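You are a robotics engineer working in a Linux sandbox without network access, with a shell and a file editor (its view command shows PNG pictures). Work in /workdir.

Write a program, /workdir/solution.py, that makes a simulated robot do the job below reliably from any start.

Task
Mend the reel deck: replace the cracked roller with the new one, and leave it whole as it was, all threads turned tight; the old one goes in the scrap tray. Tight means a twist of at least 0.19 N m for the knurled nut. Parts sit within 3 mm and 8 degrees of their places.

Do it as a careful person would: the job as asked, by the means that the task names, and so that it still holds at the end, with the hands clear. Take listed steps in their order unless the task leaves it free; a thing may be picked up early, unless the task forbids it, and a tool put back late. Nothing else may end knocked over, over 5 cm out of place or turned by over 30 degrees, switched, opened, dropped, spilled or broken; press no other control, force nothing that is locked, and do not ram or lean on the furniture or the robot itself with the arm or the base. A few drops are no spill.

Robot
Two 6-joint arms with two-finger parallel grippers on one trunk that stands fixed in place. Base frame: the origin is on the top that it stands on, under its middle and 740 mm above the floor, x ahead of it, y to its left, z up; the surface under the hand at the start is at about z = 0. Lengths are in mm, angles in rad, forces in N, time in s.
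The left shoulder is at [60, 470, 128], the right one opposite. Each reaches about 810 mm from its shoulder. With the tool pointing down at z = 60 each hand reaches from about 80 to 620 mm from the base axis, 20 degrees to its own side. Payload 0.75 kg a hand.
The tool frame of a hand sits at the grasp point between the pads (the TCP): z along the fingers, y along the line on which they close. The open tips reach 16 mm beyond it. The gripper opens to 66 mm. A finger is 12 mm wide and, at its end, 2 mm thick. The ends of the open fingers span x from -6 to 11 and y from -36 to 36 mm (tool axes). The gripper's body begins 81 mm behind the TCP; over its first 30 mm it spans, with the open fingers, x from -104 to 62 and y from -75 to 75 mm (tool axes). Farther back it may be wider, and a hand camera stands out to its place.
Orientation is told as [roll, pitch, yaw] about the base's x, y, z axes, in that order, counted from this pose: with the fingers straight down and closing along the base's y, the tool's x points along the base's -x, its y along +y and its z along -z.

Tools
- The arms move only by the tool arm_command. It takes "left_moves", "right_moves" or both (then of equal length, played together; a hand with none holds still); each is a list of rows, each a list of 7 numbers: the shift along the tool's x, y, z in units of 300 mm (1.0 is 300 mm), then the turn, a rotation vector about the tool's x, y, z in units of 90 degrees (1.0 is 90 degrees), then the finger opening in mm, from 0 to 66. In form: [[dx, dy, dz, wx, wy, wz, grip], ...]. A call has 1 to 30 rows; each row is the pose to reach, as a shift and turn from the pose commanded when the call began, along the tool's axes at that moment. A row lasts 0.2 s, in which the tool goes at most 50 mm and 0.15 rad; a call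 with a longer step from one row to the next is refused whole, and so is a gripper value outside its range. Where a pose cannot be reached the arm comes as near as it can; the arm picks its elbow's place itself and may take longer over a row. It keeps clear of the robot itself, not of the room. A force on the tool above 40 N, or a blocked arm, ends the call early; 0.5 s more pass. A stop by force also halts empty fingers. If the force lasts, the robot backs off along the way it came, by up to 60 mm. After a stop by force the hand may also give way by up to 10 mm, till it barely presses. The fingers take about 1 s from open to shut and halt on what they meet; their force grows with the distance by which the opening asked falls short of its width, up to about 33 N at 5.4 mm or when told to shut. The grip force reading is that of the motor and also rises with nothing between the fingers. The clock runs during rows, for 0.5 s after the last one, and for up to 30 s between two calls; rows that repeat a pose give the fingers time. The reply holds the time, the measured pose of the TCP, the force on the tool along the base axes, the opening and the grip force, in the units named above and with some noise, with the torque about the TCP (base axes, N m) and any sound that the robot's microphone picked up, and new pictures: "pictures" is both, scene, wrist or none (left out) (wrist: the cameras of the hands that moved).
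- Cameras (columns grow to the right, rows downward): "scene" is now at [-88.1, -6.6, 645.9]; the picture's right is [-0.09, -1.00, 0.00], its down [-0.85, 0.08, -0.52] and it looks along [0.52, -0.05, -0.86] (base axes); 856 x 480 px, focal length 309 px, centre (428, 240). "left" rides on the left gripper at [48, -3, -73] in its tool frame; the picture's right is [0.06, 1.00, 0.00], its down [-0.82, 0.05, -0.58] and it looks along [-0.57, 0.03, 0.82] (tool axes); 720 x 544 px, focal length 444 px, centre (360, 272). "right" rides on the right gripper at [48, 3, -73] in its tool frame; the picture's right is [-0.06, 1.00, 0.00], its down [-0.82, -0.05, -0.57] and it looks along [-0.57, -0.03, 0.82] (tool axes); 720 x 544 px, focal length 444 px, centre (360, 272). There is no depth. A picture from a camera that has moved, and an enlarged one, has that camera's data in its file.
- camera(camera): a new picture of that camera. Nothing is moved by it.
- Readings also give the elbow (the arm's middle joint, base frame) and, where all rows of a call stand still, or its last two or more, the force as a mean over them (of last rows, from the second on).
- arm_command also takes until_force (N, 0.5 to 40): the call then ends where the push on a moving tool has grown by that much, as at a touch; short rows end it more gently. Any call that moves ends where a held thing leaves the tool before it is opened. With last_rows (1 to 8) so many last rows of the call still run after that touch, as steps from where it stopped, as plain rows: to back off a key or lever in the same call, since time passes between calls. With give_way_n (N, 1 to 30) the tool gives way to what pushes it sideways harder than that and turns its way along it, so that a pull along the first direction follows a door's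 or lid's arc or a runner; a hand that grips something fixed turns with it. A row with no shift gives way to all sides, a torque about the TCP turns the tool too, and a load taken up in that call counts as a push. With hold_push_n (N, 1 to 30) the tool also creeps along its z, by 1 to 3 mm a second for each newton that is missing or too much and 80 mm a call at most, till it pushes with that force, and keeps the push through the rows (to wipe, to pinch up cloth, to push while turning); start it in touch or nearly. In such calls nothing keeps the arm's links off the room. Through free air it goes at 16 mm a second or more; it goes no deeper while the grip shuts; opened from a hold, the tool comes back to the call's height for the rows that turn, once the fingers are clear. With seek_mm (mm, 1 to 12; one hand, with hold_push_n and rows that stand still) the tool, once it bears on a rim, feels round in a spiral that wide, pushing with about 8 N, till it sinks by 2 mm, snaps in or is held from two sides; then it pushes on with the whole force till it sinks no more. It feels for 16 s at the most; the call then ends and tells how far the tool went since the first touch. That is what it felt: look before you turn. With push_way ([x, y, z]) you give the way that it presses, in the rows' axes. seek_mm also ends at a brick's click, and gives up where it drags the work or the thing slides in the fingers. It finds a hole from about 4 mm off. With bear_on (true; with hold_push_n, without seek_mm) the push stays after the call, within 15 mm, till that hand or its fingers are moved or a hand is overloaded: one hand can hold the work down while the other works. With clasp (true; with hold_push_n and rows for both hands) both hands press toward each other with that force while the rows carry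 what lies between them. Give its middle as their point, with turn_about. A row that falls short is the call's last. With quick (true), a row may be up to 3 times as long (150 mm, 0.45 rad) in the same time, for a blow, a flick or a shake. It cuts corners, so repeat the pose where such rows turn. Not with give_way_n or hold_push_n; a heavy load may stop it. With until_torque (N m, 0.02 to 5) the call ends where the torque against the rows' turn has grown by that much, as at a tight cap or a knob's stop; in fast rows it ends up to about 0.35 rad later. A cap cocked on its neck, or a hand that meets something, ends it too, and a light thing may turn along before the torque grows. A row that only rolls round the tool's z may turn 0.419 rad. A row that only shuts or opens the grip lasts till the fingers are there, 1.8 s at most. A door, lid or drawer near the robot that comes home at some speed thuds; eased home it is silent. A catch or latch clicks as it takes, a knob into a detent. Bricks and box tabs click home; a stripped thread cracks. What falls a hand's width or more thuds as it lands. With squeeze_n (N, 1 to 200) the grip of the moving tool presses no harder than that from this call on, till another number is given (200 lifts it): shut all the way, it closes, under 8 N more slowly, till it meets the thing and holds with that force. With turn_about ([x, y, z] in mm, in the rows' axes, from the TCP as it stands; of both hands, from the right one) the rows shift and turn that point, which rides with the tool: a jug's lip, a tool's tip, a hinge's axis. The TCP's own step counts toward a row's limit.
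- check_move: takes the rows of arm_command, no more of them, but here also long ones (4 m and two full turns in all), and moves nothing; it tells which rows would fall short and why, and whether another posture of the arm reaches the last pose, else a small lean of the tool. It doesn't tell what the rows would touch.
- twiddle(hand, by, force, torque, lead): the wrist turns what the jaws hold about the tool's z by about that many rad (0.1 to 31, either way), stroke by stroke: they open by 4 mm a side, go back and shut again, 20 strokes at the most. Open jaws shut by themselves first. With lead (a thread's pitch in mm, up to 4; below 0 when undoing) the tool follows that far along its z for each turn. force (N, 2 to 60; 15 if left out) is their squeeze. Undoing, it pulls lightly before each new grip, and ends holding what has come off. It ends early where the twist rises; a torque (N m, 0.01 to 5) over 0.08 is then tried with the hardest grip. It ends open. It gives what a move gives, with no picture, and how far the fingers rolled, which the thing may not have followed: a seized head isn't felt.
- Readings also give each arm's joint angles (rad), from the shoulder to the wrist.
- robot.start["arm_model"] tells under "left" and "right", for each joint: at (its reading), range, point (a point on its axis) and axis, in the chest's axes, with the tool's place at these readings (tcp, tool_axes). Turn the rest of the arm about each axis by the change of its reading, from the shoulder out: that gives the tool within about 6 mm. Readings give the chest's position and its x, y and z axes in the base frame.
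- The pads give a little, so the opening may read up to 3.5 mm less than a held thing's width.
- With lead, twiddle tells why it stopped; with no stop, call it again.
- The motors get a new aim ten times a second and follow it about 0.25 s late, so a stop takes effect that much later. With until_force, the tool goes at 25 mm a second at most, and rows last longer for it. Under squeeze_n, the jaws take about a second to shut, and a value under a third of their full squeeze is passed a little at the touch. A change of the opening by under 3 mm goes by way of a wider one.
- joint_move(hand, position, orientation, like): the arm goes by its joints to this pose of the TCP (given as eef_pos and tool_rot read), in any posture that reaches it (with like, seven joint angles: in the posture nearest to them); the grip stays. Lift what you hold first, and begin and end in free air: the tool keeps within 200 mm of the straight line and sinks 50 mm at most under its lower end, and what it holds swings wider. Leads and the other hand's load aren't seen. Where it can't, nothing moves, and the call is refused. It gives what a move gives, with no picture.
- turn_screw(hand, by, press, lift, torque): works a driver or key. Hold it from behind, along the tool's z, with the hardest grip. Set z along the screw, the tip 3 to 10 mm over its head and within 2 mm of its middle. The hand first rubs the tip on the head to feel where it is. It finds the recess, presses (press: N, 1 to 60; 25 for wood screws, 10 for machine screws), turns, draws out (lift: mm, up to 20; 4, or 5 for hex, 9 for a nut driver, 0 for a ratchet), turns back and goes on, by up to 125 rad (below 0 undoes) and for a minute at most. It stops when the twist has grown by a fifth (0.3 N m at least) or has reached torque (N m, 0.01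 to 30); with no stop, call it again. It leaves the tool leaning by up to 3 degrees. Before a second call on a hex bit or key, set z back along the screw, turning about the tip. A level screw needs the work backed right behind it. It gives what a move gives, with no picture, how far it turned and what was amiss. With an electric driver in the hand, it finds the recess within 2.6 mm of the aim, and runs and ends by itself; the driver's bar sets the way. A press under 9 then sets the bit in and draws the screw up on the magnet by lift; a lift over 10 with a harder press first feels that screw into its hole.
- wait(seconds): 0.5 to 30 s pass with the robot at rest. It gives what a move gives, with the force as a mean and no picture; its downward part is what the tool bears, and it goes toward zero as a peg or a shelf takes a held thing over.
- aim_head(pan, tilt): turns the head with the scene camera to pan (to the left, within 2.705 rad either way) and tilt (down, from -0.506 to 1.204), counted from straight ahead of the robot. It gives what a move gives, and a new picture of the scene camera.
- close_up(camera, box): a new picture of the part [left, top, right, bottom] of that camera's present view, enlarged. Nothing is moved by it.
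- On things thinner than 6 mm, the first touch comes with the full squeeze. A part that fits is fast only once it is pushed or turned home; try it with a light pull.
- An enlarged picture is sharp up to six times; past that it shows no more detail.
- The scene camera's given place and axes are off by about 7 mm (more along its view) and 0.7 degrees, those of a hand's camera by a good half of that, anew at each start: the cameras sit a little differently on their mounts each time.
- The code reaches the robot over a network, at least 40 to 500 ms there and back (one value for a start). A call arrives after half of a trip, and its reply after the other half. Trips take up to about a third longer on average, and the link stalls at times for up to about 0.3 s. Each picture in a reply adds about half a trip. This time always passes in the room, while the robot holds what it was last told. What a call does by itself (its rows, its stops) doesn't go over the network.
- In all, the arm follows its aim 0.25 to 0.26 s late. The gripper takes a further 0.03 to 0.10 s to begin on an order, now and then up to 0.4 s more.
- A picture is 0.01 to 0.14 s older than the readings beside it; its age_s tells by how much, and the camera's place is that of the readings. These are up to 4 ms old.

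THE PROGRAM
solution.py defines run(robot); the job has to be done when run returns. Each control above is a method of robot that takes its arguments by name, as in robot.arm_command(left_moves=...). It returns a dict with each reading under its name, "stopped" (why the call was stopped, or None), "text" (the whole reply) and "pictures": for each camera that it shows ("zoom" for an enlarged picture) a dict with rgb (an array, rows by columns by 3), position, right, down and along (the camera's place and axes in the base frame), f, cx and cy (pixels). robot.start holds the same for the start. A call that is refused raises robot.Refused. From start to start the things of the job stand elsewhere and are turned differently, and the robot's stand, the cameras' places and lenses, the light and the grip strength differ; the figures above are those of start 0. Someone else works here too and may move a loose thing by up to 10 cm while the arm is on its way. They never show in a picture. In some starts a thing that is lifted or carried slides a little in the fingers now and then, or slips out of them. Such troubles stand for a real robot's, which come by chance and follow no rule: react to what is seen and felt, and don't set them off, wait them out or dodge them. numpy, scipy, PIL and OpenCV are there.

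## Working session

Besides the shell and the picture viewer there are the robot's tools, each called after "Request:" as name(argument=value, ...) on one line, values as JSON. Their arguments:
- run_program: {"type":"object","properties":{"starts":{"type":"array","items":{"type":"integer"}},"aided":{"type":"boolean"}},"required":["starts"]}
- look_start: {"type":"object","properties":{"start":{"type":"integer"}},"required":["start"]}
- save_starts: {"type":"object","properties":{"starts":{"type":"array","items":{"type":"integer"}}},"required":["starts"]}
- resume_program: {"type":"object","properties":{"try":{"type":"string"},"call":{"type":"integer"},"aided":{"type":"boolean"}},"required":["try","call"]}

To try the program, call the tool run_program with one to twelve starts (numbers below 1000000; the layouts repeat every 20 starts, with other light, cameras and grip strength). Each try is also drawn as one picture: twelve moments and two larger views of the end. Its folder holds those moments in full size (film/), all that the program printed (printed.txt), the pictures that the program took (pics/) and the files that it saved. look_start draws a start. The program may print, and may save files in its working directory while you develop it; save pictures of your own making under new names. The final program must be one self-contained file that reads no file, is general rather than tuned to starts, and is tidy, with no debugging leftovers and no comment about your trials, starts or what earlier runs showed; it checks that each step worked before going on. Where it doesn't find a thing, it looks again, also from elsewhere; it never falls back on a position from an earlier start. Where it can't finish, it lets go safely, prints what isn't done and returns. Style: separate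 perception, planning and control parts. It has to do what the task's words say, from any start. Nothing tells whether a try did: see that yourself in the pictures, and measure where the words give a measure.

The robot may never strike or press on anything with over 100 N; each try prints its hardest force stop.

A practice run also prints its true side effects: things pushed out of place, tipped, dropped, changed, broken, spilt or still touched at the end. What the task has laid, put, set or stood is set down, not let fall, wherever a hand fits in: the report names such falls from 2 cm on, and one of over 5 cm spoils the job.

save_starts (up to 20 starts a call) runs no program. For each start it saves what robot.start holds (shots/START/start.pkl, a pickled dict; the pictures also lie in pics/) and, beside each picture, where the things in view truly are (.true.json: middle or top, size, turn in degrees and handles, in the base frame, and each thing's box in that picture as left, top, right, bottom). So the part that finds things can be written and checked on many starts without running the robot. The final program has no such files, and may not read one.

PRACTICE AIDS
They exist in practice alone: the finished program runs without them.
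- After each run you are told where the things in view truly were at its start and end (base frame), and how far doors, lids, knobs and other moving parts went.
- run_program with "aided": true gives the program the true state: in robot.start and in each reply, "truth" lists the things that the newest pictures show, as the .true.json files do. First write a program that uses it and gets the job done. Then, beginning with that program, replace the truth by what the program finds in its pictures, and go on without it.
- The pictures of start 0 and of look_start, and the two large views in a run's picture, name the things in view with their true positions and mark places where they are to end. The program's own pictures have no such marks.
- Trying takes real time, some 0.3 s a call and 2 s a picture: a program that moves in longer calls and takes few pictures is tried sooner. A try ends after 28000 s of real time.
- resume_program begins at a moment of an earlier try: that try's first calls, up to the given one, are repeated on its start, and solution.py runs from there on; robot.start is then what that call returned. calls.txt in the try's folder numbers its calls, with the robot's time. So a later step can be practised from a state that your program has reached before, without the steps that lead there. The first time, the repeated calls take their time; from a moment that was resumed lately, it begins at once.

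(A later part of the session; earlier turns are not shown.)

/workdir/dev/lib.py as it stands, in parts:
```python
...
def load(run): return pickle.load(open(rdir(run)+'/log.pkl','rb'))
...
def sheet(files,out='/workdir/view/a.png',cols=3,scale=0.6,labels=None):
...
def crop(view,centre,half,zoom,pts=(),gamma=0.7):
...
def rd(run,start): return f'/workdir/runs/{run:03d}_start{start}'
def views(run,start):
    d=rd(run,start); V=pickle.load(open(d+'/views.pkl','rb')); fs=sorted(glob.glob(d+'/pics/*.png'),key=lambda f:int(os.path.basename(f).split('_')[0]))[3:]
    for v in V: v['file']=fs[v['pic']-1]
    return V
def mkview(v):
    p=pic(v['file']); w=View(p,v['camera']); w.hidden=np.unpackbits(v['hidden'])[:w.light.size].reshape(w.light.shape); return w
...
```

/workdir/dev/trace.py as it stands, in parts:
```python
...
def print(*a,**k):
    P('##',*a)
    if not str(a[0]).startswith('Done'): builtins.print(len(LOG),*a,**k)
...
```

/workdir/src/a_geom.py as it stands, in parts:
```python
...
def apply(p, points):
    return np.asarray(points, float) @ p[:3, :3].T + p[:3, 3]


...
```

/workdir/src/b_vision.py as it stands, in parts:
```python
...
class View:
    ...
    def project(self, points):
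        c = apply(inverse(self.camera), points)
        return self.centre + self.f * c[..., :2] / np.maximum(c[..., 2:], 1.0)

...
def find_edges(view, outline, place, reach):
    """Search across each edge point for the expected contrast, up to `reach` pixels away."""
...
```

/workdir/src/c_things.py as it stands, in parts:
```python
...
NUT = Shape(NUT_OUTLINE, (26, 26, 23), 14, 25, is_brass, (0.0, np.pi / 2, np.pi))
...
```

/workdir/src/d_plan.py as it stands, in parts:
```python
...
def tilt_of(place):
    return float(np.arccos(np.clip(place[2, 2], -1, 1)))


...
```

```bash
cd /workdir && cat > /tmp/s.py <<'E'
exec(open('/workdir/dev/lib.py').read())
for st,a,b,s in ((5,83,87,'left'),(8,87,91,'left'),(3,166,174,'right'),(9,174,182,'right')):
    L=pickle.load(open(rd(13,st)+'/log.pkl','rb')); print('start',st)
    for n,name,kw,r in L[a-1:b]:
        if name in('camera','close_up'): print(n,name); continue
        rows=kw.get(s+'_moves')
        print(n,r['clock'],name[:5],len(rows or []),r[s+'_eef_pos'],'w',r[s+'_gripper_width'],r[s+'_gripper_force'],r[s+'_ft_force'],r['stopped'] and r['stopped'][:30],[(t['centre'],t['tilt']) for t in r.get('truth',[]) if t['name']=='knurled nut' and (t['centre'][1]>-30)==(s=='left')])
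E
python3 /tmp/s.py; for s in 3 9; do grep -A22 "slipped" runs/013_start$s/printed.txt | cut -c1-210 | head -$((s==3?14:24)); done
```

```text
start 5
83 153.8 arm_c 3 [278.2, 97.1, 125.1] w 39.2 0.1 [1.3, -1.2, 4.4] None [([278.0, 95.0, 110.0], 0)]
84 155.0 arm_c 1 [278.1, 97.2, 124.3] w 24.9 32.8 [1.9, -2.3, 7.7] None [([278.0, 95.0, 111.0], 1)]
85 156.6 arm_c 4 [278.0, 97.1, 130.9] w 24.9 32.6 [0.9, -2.3, -8.2] None [([278.0, 94.0, 117.0], 1)]
86 158.9 arm_c 7 [277.8, 97.2, 151.5] w 0.0 24.2 [1.0, -0.2, -7.3] None [([278.0, 95.0, 110.0], 0)]
87 160.9 arm_c 1 [277.9, 97.1, 151.9] w 43.8 0.0 [-1.2, 1.5, -0.6] None [([278.0, 95.0, 110.0], 0)]
start 8
87 148.2 arm_c 3 [273.2, -7.2, 126.5] w 38.9 0.0 [2.6, -3.1, 4.6] None [([278.0, -5.0, 110.0], 0)]
88 149.5 arm_c 1 [272.9, -7.2, 125.8] w 25.0 33.0 [-3.3, 11.5, -0.3] None [([278.0, -5.0, 111.0], 0)]
89 151.1 arm_c 4 [272.8, -7.4, 132.6] w 25.0 33.1 [1.3, -0.9, -6.5] None [([278.0, -5.0, 117.0], 0)]
90 153.2 arm_c 7 [272.3, -6.8, 152.2] w 0.0 25.5 [-0.9, -0.5, -6.9] None [([278.0, -5.0, 110.0], 0)]
91 154.8 arm_c 1 [272.9, -7.2, 153.5] w 43.7 0.0 [-0.2, -0.7, -6.2] None [([278.0, -5.0, 110.0], 0)]
start 3
166 278.7 arm_c 2 [328.7, -57.8, 122.3] w 38.9 0.0 [-6.2, -10.0, -2.5] None [([328.0, -55.0, 110.0], 0)]
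167 279.7 arm_c 2 [329.8, -57.1, 122.8] w 38.9 0.0 [-10.1, -12.9, -2.9] None [([328.0, -55.0, 110.0], 0)]
168 280.8 arm_c 1 [330.9, -56.4, 122.7] w 24.8 32.7 [-3.0, -5.3, 0.7] None [([328.0, -55.0, 110.0], 0)]
169 282.2 arm_c 4 [330.9, -56.6, 130.4] w 24.8 33.1 [-0.5, 0.0, -7.6] None [([329.0, -55.0, 118.0], 0)]
170 284.2 arm_c 7 [331.9, -56.1, 150.4] w 24.8 33.2 [-1.1, -1.8, -6.6] None [([329.0, -55.0, 138.0], 0)]
171 camera
172 close_up
173 287.2 arm_c 14 [209.8, -163.1, 163.5] w 0.0 26.1 [-4.7, -8.4, -4.3] stopped in row 10 (right hand) [([156.0, -42.0, 12.0], 180)]
174 289.5 arm_c 1 [211.2, -161.9, 162.9] w 44.3 0.1 [0.6, 0.6, 0.0] None [([156.0, -42.0, 12.0], 180)]
start 9
174 326.4 arm_c 2 [328.9, -109.2, 124.2] w 38.9 0.1 [9.6, 13.1, 0.5] None [([328.0, -105.0, 110.0], 0)]
175 327.8 arm_c 1 [328.0, -108.9, 124.5] w 24.8 33.5 [6.2, 11.1, 0.2] None [([328.0, -106.0, 111.0], 0)]
176 329.5 arm_c 4 [328.2, -109.8, 130.8] w 24.8 32.9 [-0.9, -1.3, -8.2] None [([328.0, -107.0, 117.0], 0)]
177 330.9 arm_c 3 [328.2, -108.8, 135.5] w 24.8 32.4 [-1.2, -0.9, -8.4] None [([328.0, -106.0, 122.0], 0)]
178 333.0 arm_c 6 [327.7, -109.6, 150.4] w 24.8 33.5 [-0.7, -0.4, -6.6] None [([328.0, -106.0, 137.0], 0)]
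179 camera
180 close_up
181 337.1 arm_c 13 [177.9, -213.0, 160.4] w 0.0 25.3 [-4.3, -7.4, -2.8] stopped in row 11 (right hand) [([257.0, -201.0, 12.0], 180)]
182 338.8 arm_c 1 [180.7, -210.9, 160.6] w 44.6 0.1 [-3.2, -4.2, -1.0] None [([257.0, -201.0, 12.0], 180)]
the right nut slipped out of the fingers; trying again
[174 t290] take right right nut
[174 t290]  search right nut
[179 t295]   candidates -> [array([151., -43., 5.])]
[182 t303]    look pic24 tcp [-217.4 -60.21 86.97] Fz 4.7
[182 t303]   sight -> True 65/78 78/120 (1.8s) right nut at [-212.32 -62.18 -9.79] tilt 0.5 | T [156.0, -42.0, 12.0] err [ 1.6 -0.3 -10.3] yaw -2.0 tilt 180
[182 t303]  pick right right nut
[185 t305]    look pic25 tcp [-211.29 -62.39 71.97] Fz 5.6
[185 t305]   sight -> True 65/78 right nut at [-212.41 -61.67 -10.12] tilt 0.6 | T [156.0, -42.0, 12.0] err [ 1.5 0.2 -10.6] yaw -2.0 tilt 180
the right hand cannot get at the right nut; trying again
[186 t309] snapshot 3
Done: take off the right nut.
[186 t309] take left cover
[188 t314]  pick left cover
the right nut slipped out of the fingers; trying again
[182 t339] take right right nut
[182 t339]  search right nut
[186 t344]   candidates -> [array([ 249., -189., 5.])]
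[189 t351]    look pic24 tcp [-125.38 -164.86 84.51] Fz 4.9
[189 t351]   sight -> True 66/79 79/122 right nut at [-112.87 -170.05 -9.12] tilt 1.1 | T [257.0, -201.0, 12.0] err [-0.1 0.9 -9.6] yaw -83.0 tilt 180
[189 t351]  pick right right nut
[192 t354]    look pic25 tcp [-114.38 -170.55 71.91] Fz 5.1
[192 t354]   sight -> True 64/78 right nut at [-112.91 -169.67 -9.34] tilt 1.0 | T [257.0, -201.0, 12.0] err [-0.1 1.2 -9.8] yaw -83.0 tilt 180
[196 t365]    look pic26 tcp [-112.78 -168.05 43.81] Fz 5.7
[196 t365]   sight -> True 59/77 right nut at [-113.43 -171.11 -8.22] tilt 0.5 | T [257.0, -201.0, 12.0] err [-0.5 -0.1 -8.7] yaw -83.0 tilt 180
[199 t370]   pull -> True Fz -8.6
[201 t372]   look pic27 tcp [-113.88 -170.75 46.61] Fz -9.0 held 30/52 [ 0.82 -0.35 25.92] [0.4 0.6] w24.8 right nut at [-113.78 -169.75 20.69] tilt 0.1 | T [257.0, -200.0, 41.0] err [-0.8 0.3 -8.8] yaw -83.0 t
[201 t372] put_aside right right nut
[202 t372]  set_down right nut [ 128. -240. 0.] yaw 0.59
[206 t384]   look pic29 tcp [-244.55 -215.33 42.61] Fz 5.1 held 34/54 [ 0.74 -0.37 26.15] [0.4 0.6] w24.8 right nut at [-245.11 -215.72 16.45] tilt 0.5 | T [125.0, -246.0, 37.0] err [-0.2 0.2 -9. ] yaw 49.0 til
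[208 t388]   let_go right
[211 t392]    look pic30 tcp [-243.15 -213.93 65.01] Fz -8.7
[211 t392]   sight -> True 63/77 right nut at [-246.73 -214.84 -9.26] tilt 0.8 | T [124.0, -245.0, 12.0] err [-0.9 0.1 -9.8] yaw 50.0 tilt 180
[211 t392] snapshot 3
Done: take off the right nut.
[211 t392] take right cover
[211 t392]  pick right cover
```

```bash
cd /workdir && cat > /tmp/s.py <<'E'
exec(open('/workdir/dev/lib.py').read())
ims=[];labs=[]
for st,pics in ((3,(23,24,25)),(9,(23,24,26,30)),(9,(15,))):
    V=views(13,st)
    for k in pics:
        vs=[v for v in V if v['pic']==k and v['fn'] in('fit_resting','fit_fallen')]
        if not vs: continue
        v=vs[-1]; w=mkview(v); c=apply(v['place'],(0,0,11))
        pts,px,n,ok,sh=find_edges(w,NUT.outline,v['place'],3); good=ok&(np.abs(((w.project(pts)-px)*n).sum(1))<1.2)
        half=int(24*w.f/np.linalg.norm(c-w.camera[:3,3]))
        ims.append(cv2.resize(crop(w,c,half,4,[pts[good],pts[~good&sh]]),(440,440))); labs.append(f"{st} pic{k} "+' '.join(f"{x['found']}/{x['shown']}" for x in vs)+f" tilt {np.degrees(tilt_of(v['place'])):.0f} z {v['place'][2,3]:.0f}")
sheet(ims,cols=4,scale=1,labels=labs)
E
python3 /tmp/s.py
```

```text
(no output)
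```

View /workdir/view/a.png

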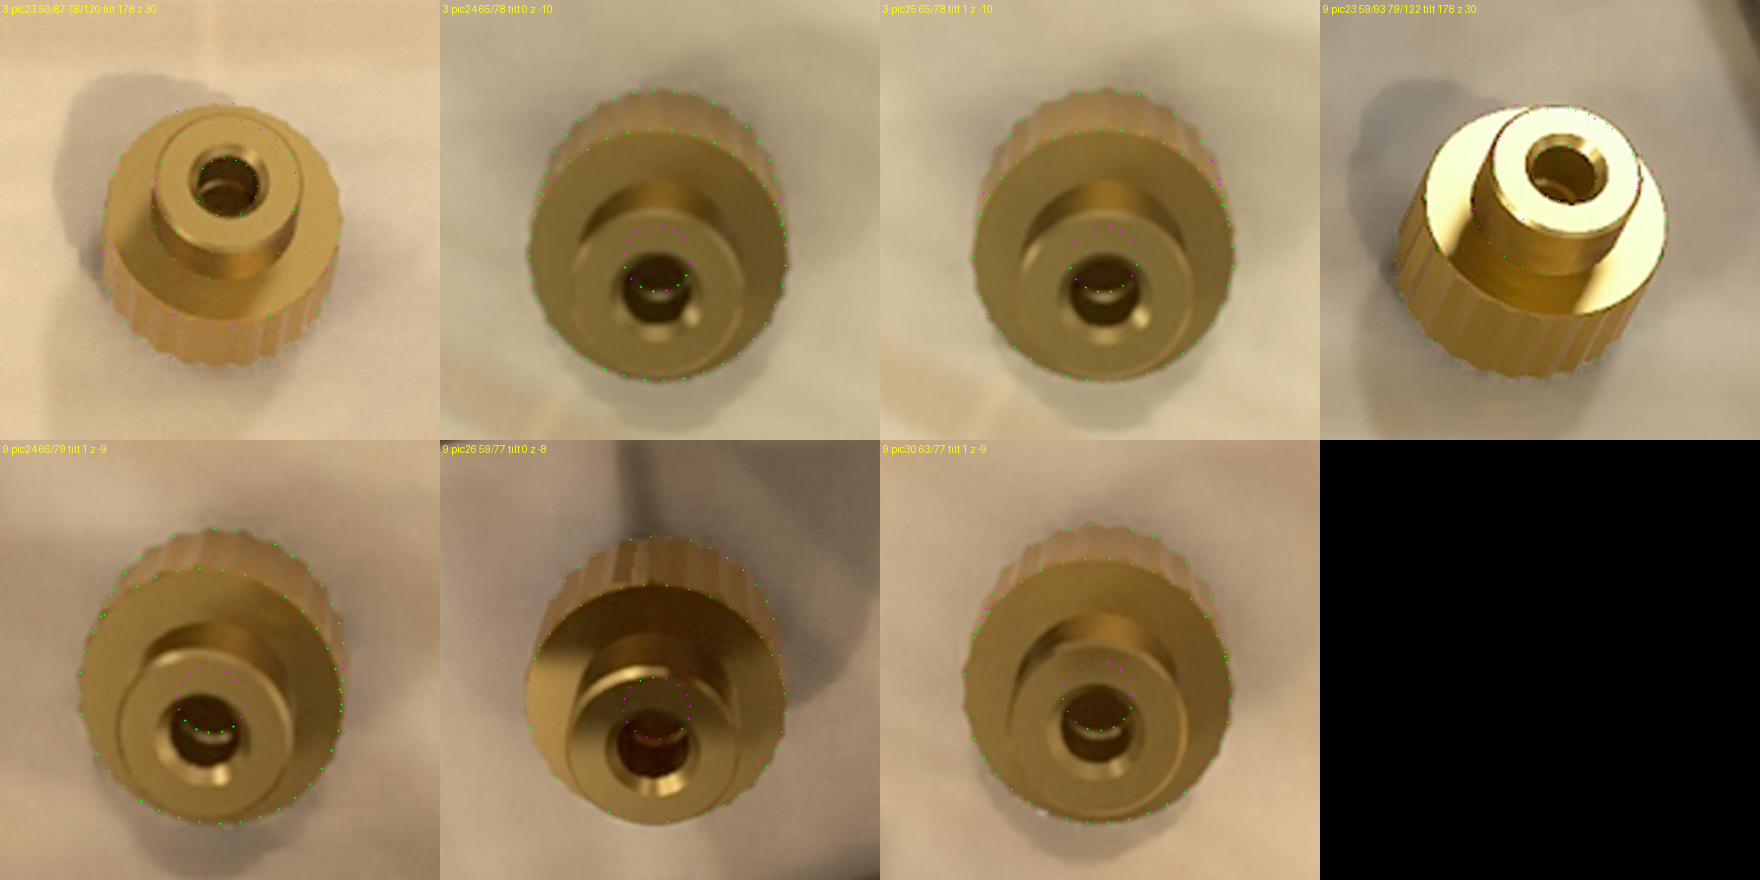

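```bash
cd /workdir && cat src/a_geom.py src/b_vision.py
```

```text
"""Replace the cracked pinch roller of the reel deck.

Lengths are in mm, angles in rad. Poses are 4 x 4 matrices in the base frame.
The file has four parts: geometry, perception, planning and control.
"""
import contextlib
import copy
import itertools
from dataclasses import dataclass

import cv2
import numpy as np
from scipy.spatial.transform import Rotation


class Trouble(Exception):
    """A step could not be done."""


class DeckMoved(Trouble):
    """The deck is no longer where it was seen."""


# ---------------------------------------------------------------- geometry

TOOL_DOWN = np.diag([-1.0, 1.0, -1.0])
SIDE = {"right": 1, "left": -1}
UPPER_ARM, FOREARM, WRIST, ELBOW_BEND = 305.9, 300.0, 199.75, 0.1974
TIP = 16.0


def turn(axis, angle):
    c, s = np.cos(angle), np.sin(angle)
    i, j = {"x": (1, 2), "y": (2, 0), "z": (0, 1)}[axis]
    m = np.eye(3)
    m[i, i], m[i, j], m[j, i], m[j, j] = c, -s, s, c
    return m


def from_rotvec(vector):
    return Rotation.from_rotvec(vector).as_matrix()


def to_rotvec(matrix):
    return Rotation.from_matrix(matrix).as_rotvec()


def pose(position=(0, 0, 0), axes=None):
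    m = np.eye(4)
    m[:3, 3] = position
    if axes is not None:
        m[:3, :3] = axes
    return m


def inverse(p):
    return pose(-p[:3, :3].T @ p[:3, 3], p[:3, :3].T)


def apply(p, points):
    return np.asarray(points, float) @ p[:3, :3].T + p[:3, 3]


def shifted(p, shift):
    return pose(p[:3, 3] + shift, p[:3, :3])


def raised(p, height):
    return shifted(p, (0, 0, height))


def upright(position, yaw=0.0):
    return pose(position, turn("z", yaw))


def pointing_down(position, yaw=0.0):
    return pose(position, turn("z", yaw) @ TOOL_DOWN)


def yaw_of(p):
    return float(np.arctan2(-p[0, 1], p[1, 1]))


def lean_of(p):
    return float(np.arccos(min(1.0, abs(p[2, 2]))))


def wrapped(angle, period=2 * np.pi):
    return (angle + period / 2) % period - period / 2


def between(a, b, share):
    axes = from_rotvec(share * to_rotvec(b[:3, :3] @ a[:3, :3].T)) @ a[:3, :3]
    return pose(a[:3, 3] + share * (b[:3, 3] - a[:3, 3]), axes)


def gap(a, b):
    """Distance and angle between two poses."""
    return (float(np.linalg.norm(a[:3, 3] - b[:3, 3])),
            float(np.linalg.norm(to_rotvec(a[:3, :3].T @ b[:3, :3]))))


def shoulder(side):
    return np.array([60.0, -470.0 * SIDE[side], 128.0])


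def tool_pose(side, q):
    s = SIDE[side]
    heading = turn("z", s * q[0])
    fore = heading @ turn("y", q[1] + q[2])
    axes = fore @ turn("z", s * q[3]) @ turn("y", q[4]) @ turn("z", s * q[5])
    upper = heading @ turn("y", q[1] + ELBOW_BEND)
    return pose(shoulder(side) + UPPER_ARM * upper[:, 2] + FOREARM * fore[:, 2] + WRIST * axes[:, 2], axes)


def joint_angles(side, tool):
    """Elbow-up joint angles for a tool pose; a pose too far away gives the stretched arm."""
    s = SIDE[side]
    w = tool[:3, 3] - WRIST * tool[:3, 2] - shoulder(side)
    heading = np.arctan2(w[1], w[0])
    elbow = np.arccos(np.clip((w @ w - UPPER_ARM ** 2 - FOREARM ** 2) / (2 * UPPER_ARM * FOREARM), -1, 0.995))
    upper = np.arctan2(np.hypot(w[0], w[1]), w[2]) - np.arctan2(
        FOREARM * np.sin(elbow), UPPER_ARM + FOREARM * np.cos(elbow))
    rest = (turn("z", heading) @ turn("y", upper + elbow)).T @ tool[:3, :3]
    a, b, c = Rotation.from_matrix(rest).as_euler("ZYZ")
    return np.array([s * heading, upper - ELBOW_BEND, elbow + ELBOW_BEND, s * a, b, s * c])


def reachable(side, tool):
    q = joint_angles(side, tool)
    return q[1] > -1.2 and 0.42 < q[2] < 2.7 and abs(q[3]) < 2.0 and 0.3 < q[4] < 2.1 and abs(q[5]) < 2.9


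# -------------------------------------------------------------- perception

DARK, TEAL, FAINT_TEAL, WOOD, LINE, RING, ANY = range(7)


class View:
    """A picture with the pose that its camera is believed to have."""

    def __init__(self, picture, camera=None):
        self.rgb = picture["rgb"]
        self.f = picture["f"]
        self.centre = np.array([picture["cx"], picture["cy"]]) - 0.5
        u, _, v = np.linalg.svd(np.c_[picture["right"], picture["down"], picture["along"]])
        self.told = pose(picture["position"], u @ v)
        self.camera = self.told if camera is None else camera
        smooth = cv2.GaussianBlur(self.rgb.astype(np.float32), (0, 0), 0.8)
        log = np.log(smooth + 12)
        self.light = smooth.mean(2)
        self.shade = log.mean(2)
        self.green = log[..., 1] - log[..., 0]
        self.warm = log[..., 0] - log[..., 2]
        self.hidden = np.zeros(self.light.shape, np.uint8)

    def within(self, frame):
        """The same view for poses that are told in another frame."""
        view = copy.copy(self)
        view.camera = inverse(frame) @ self.camera
        return view

    def grain(self):
        """At each pixel, the cosine and sine of twice the edge's angle, or zero where there is no edge."""
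        dy, dx = np.gradient(cv2.GaussianBlur(np.dstack([self.shade, self.green, self.warm]), (0, 0), 1.3), axis=(0, 1))
        grain = np.dstack([(dx * dx - dy * dy).sum(2), (2 * dx * dy).sum(2)])
        grain /= (dx * dx + dy * dy).sum(2, keepdims=True) + 0.025 ** 2
        grain[self.hidden > 0] = grain[[0, -1]] = grain[:, [0, -1]] = 0
        return grain

    def project(self, points):
        c = apply(inverse(self.camera), points)
        return self.centre + self.f * c[..., :2] / np.maximum(c[..., 2:], 1.0)

    def on_plane(self, pixels, height):
        """Where the rays through these pixels meet a level plane."""
        flat = (np.asarray(pixels, float) - self.centre) / self.f
        rays = np.concatenate([flat, np.ones(flat.shape[:-1] + (1,))], -1) @ self.camera[:3, :3].T
        return self.camera[:3, 3] + rays * (height - self.camera[2, 3]) / np.minimum(rays[..., 2:], -1e-3)

    def shows(self, points, margin=4):
        uv = self.project(points)
        h, w = self.light.shape
        inside = (uv >= margin).all(-1) & (uv[..., 0] < w - 1 - margin) & (uv[..., 1] < h - 1 - margin)
        u, v = np.moveaxis(np.clip(np.round(uv), 0, (w - 1, h - 1)).astype(int), -1, 0)
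        return inside & (self.hidden[v, u] == 0) & (apply(inverse(self.camera), points)[..., 2] > 20)

    def hide(self, points):
        """Mark the hull of these points as covered by something nearer."""
        uv = np.clip(np.round(self.project(points)), -5000, 5000).astype(np.int32)
        cv2.fillConvexPoly(self.hidden, cv2.convexHull(uv), 1)


class Outline:
    """Points on the edges of a thing, in its own frame.

    Each row holds a point, the edge's direction, the outward normal, the kind
    of contrast, and the depth of the wall under it. A wall that faces the
    camera shows its foot as the silhouette, one that faces away its top.
    """

    def __init__(self, *parts):
        self.rows = np.vstack([p.rows if isinstance(p, Outline) else p for p in parts])

    def seen_from(self, eye):
        rows = self.rows.copy()
        rows[:, 2] -= rows[:, 10] * facing(rows, eye)
        return rows


class RoundOutline:
    """The edges of a stack of discs (radius, foot, top), with rings (radius, height) on its end faces."""

    def __init__(self, discs, rings):
        self.discs, self.rings = discs, rings

    def seen_from(self, eye):
        rows = []
        for radius, foot, top in self.discs:
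            for z, face_shows in ((foot, eye[2] < foot), (top, eye[2] > top)):
                rim = round_edge((0, 0, z), radius, round(3 * radius), ANY)
                rows.append(rim[facing(rim, eye) | face_shows])
            if np.hypot(*eye[:2]) > 1.5 * radius:
                for s in (1, -1):
                    n = turn("z", np.arctan2(eye[1], eye[0]) + s * np.arccos(radius / np.hypot(*eye[:2])))[:, 0]
                    rows.append(line_edge(radius * n + (0, 0, foot + 2), radius * n + (0, 0, top - 2), 4, n, ANY))
        rows += [round_edge((0, 0, z), radius, 16, ANY) for radius, z in self.rings]
        rows = np.vstack(rows)
        toward_eye = rows[:, :3] + np.linspace(0.01, 0.2, 12)[:, None, None] * (eye - rows[:, :3])
        off_axis, z = np.hypot(toward_eye[..., 0], toward_eye[..., 1]), toward_eye[..., 2]
        hidden = sum((off_axis < radius - 0.3) & (z > foot) & (z < top) for radius, foot, top in self.discs)
        return rows[~hidden.any(0)]


def facing(rows, eye):
    return ((eye - rows[:, :3]) * rows[:, 6:9]).sum(1) > 0


def line_edge(a, b, count, normal, kind, wall=0.0):
    a, b = np.array(a, float), np.array(b, float)
    rest = np.r_[(b - a) / np.linalg.norm(b - a), normal, kind, wall]
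    return np.c_[np.linspace(a, b, count), np.tile(rest, (count, 1))]


def round_edge(centre, radius, count, kind, wall=0.0):
    angle = np.arange(count) * 2 * np.pi / count
    normal = np.c_[np.cos(angle), np.sin(angle), 0 * angle]
    along = np.c_[-np.sin(angle), np.cos(angle), 0 * angle]
    return np.c_[centre + radius * normal, along, normal, np.tile([kind, wall], (count, 1))]


def box_edges(x0, x1, y0, y1, z, spacing, kind, wall=0.0, corner=2.5):
    nx, ny = (max(3, round(d / spacing)) for d in (x1 - x0, y1 - y0))
    return np.vstack(
        [line_edge((x, y0 + corner, z), (x, y1 - corner, z), ny, (s, 0, 0), kind, wall) for x, s in ((x0, -1), (x1, 1))]
        + [line_edge((x0 + corner, y, z), (x1 - corner, y, z), nx, (0, s, 0), kind, wall) for y, s in ((y0, -1), (y1, 1))])


def edges_in(view, outline, place):
    """The outline's visible points, with their pixels, their outward normals in the picture and their kinds."""
    rows = outline.seen_from(apply(inverse(place), view.camera[:3, 3]))
    points, along, normals = apply(place, rows[:, :3]), rows[:, 3:6] @ place[:3, :3].T, rows[:, 6:9] @ place[:3, :3].T
    uv = view.project(points)
    tangent = view.project(points + 0.2 * along) - uv
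    n = np.c_[tangent[:, 1], -tangent[:, 0]]
    n /= np.linalg.norm(n, axis=1, keepdims=True) + 1e-9
    outward = ((view.project(points + 0.2 * normals) - uv) * n).sum(1, keepdims=True) >= 0
    return points, uv, np.where(outward, n, -n), rows[:, 9].astype(int)


def find_edges(view, outline, place, reach):
    """Search across each edge point for the expected contrast, up to `reach` pixels away."""
    points, uv, n, kind = edges_in(view, outline, place)
    steps = np.arange(-reach - 2, reach + 2.01, 0.5)
    profiles = 0
    for aside in (-1.5, 0, 1.5):
        at = ((uv + aside * n[:, ::-1] * (-1, 1))[:, None] + steps[:, None] * n[:, None]).astype(np.float32)
        profiles += np.array([cv2.remap(c, at[..., 0], at[..., 1], cv2.INTER_LINEAR, borderMode=cv2.BORDER_REPLICATE)
                              for c in (view.light, view.shade, view.green, view.warm)]) / 3
    light, shade, green, warm = profiles[:, :, 6:-2] - profiles[:, :, 2:-6]
    light = light / (profiles[0].max(1, keepdims=True) + 12)
    valley = (profiles[1, :, :-8] + profiles[1, :, 8:]) / 2 - profiles[1, :, 4:-4]
    score = np.choose(kind[:, None], [
        1.5 * light, -1.5 * green, -4 * green, -warm, 1.5 * valley, -1.5 * valley,
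        np.sqrt(shade ** 2 + green ** 2 + warm ** 2)])
    best = np.clip(score.argmax(1), 1, score.shape[1] - 2)
    a, b, c = (score[np.arange(len(best)), best + k] for k in (-1, 0, 1))
    offset = steps[4:-4][best] + 0.5 * np.clip((a - c) / (2 * np.minimum(a - 2 * b + c, -1e-6)), -1, 1)
    shown = view.shows(points)
    return points, uv + offset[:, None] * n, n, shown & (b > 0.12) & (b >= a) & (b >= c), shown


class Fit:
    """The pose of a thing, with how many of its edge points were found and how many are in view."""

    def __init__(self, place, found=0, shown=0):
        self.place, self.found, self.shown = place, found, shown
        self.quality = found / (shown + 20)

    def good(self, count, share):
        return self.found >= count and self.found >= share * self.shown


def align(view, outline, guess, spread, pivot=None, start=None, reaches=(10, 6, 4, 3, 3), slack=1.2):
    """Fit the pose of an outline to a picture.

    `spread` tells how far it may be from `guess`: three turns about `pivot`, then three shifts.
    """
    pivot = apply(inverse(guess), guess[:3, 3] if pivot is None else pivot)
    weight = np.asarray(spread, float) ** -2
    place = guess if start is None else start
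    axes, eye = view.camera[:3, :3], view.camera[:3, 3]
    for reach in reaches:
        points, pixels, n, ok, shown = find_edges(view, outline, place, reach)
        local, pixels, n = apply(inverse(place), points[ok]), pixels[ok], n[ok]
        for _ in range(6):
            points, middle = apply(place, local), apply(place, pivot)
            c = (points - eye) @ axes
            miss = ((view.centre + view.f * c[:, :2] / c[:, 2:] - pixels) * n).sum(1)
            slope = view.f / c[:, 2:] * np.c_[n, -(n * c[:, :2]).sum(1) / c[:, 2]] @ axes.T
            jacobian = np.c_[np.cross(points - middle, slope), slope]
            trust = (1 + (miss / max(slack, reach / 2.5)) ** 2) ** -2
            back = np.r_[to_rotvec(guess[:3, :3] @ place[:3, :3].T), apply(guess, pivot) - middle]
            step = np.linalg.solve(jacobian.T @ (jacobian * trust[:, None]) + np.diag(weight),
                                   weight * back - jacobian.T @ (trust * miss))
            place = pose(middle + step[3:], from_rotvec(step[:3])) @ pose(-middle) @ place
    return Fit(place, int((np.abs(miss) < slack).sum()), int(shown.sum()))


def likely_poses(view, outline, places, shifts, keep=4):
    """Try each place with each shift, and keep those whose outlines follow the picture's edges best."""
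    grain, last = view.grain(), np.array(view.light.shape[::-1]) - 1
    found = []
    for place in places:
        points, _, n, _ = edges_in(view, outline, place)
        u, v = np.moveaxis(np.clip(np.round(view.project(points + shifts[:, None])), 0, last).astype(int), -1, 0)
        votes = (grain[v, u] * np.c_[n[:, 0] ** 2 - n[:, 1] ** 2, 2 * n[:, 0] * n[:, 1]]).sum(2).mean(1)
        found.append((votes.max(), shifted(place, shifts[votes.argmax()])))
    return [place for _, place in sorted(found, key=lambda f: -f[0])[:keep]]


def grid(*axes):
    """All shifts within a box; each axis is told by its half width and its step."""
    steps = [step * np.arange(-round(half / step), round(half / step) + 1) for half, step in axes]
    return np.stack(np.meshgrid(*steps), -1).reshape(-1, len(axes))


def rough_poses(view, outline, guess, span=72, keep=4):
    """Likely poses when the guess may be many pixels off: slide, turn and scale the outline over the picture."""
    shrink, pad = 4, 60
    fields = {}
    for kind, channel in ((DARK, view.shade), (TEAL, -view.green), (WOOD, -view.warm)):
        small = cv2.resize(channel, None, fx=1 / shrink, fy=1 / shrink, interpolation=cv2.INTER_AREA)
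        g = np.stack(np.gradient(cv2.GaussianBlur(small, (0, 0), 0.9))[::-1], -1)
        g = g / (np.linalg.norm(g, axis=-1, keepdims=True) + 0.05) * (view.hidden[::shrink, ::shrink, None] == 0)
        fields[kind] = np.pad(g, ((pad, pad), (pad, pad), (0, 0)))
    s = span // shrink
    distance = np.linalg.norm(guess[:3, 3] - view.camera[:3, 3])
    found = []
    for roll in np.linspace(-0.12, 0.12, 7):
        for nearer in np.linspace(-0.06, 0.06, 5):
            place = view.camera @ upright((0, 0, nearer * distance), roll) @ inverse(view.camera) @ guess
            _, uv, normals, kinds = edges_in(view, outline, place)
            votes = np.zeros((2 * s + 1, 2 * s + 1))
            for (u, v), n, kind in zip(np.round((uv + 0.5) / shrink - 0.5).astype(int) + pad, normals, kinds):
                if kind in fields and s <= u < fields[kind].shape[1] - s and s <= v < fields[kind].shape[0] - s:
                    votes += np.maximum(fields[kind][v - s:v + s + 1, u - s:u + s + 1] @ n, 0) ** 2
            dv, du = (np.array(np.unravel_index(votes.argmax(), votes.shape)) - s) * shrink / view.f
            slide = view.camera @ pose(axes=from_rotvec((-dv, du, 0))) @ inverse(view.camera)
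            found.append((votes.max(), slide @ place))
    return [place for _, place in sorted(found, key=lambda f: -f[0])[:keep]]


def finger_outline(opening):
    edges = (((5, 0, 16.2), (-3, -0.1, 15.9), 6, (0, -1, 0.3)),
             ((-3.73, 0.55, 10), (-21.19, 5.44, -38), 14, (0, -1, 0)),
             ((8.75, 2.81, 14), (14.47, 14.85, -14), 14, (1, 0, 1)))
    out = np.array([0, opening / 2, 0])
    return Outline(*[line_edge((a + out) * (1, s, 1), (b + out) * (1, s, 1), count, np.multiply(n, (1, s, 1)), DARK)
                     for s in (1, -1) for a, b, count, n in edges])


def hide_fingers(view, tool, opening):
    hull = np.array([(7, -1, 17), (-7.5, -1, 17), (10, 3, 17), (-26, 5, -48), (18, 18, -17), (24, 4, -25),
                     (24, 75, -36), (-26, 75, -48), (-10, 75, -70), (-20, 7, -70)], float)
    for s in (1, -1):
        view.hide(apply(tool, (hull + (0, opening / 2, 0)) * (1, s, 1)))


def find_mount(picture, told_mount, opening):
    """The pose of a hand's camera in its tool frame, from the silhouettes of the fingers."""
    view = View(picture, np.eye(4))
    outline, guess = finger_outline(opening), inverse(told_mount)
    points, _, n, _ = edges_in(view, outline, guess)
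    g = np.stack(np.gradient(cv2.GaussianBlur(view.shade, (0, 0), 3))[::-1], -1)
    g /= np.linalg.norm(g, axis=-1, keepdims=True) + 0.03
    shifts = grid((9, 1), (9, 1), (20, 2))
    uv = np.round(view.project(points + shifts[:, None])).astype(int)
    votes = (g[uv[..., 1].clip(0, g.shape[0] - 1), uv[..., 0].clip(0, g.shape[1] - 1)] * n).sum(-1).clip(0).sum(1)
    fit = align(view, outline, guess, (0.015, 0.015, 0.015, 8, 8, 18), pivot=np.zeros(3),
                start=shifted(guess, shifts[votes.argmax()]), reaches=(8, 5, 3, 3))
    return Fit(inverse(fit.place), fit.found, fit.shown)
```

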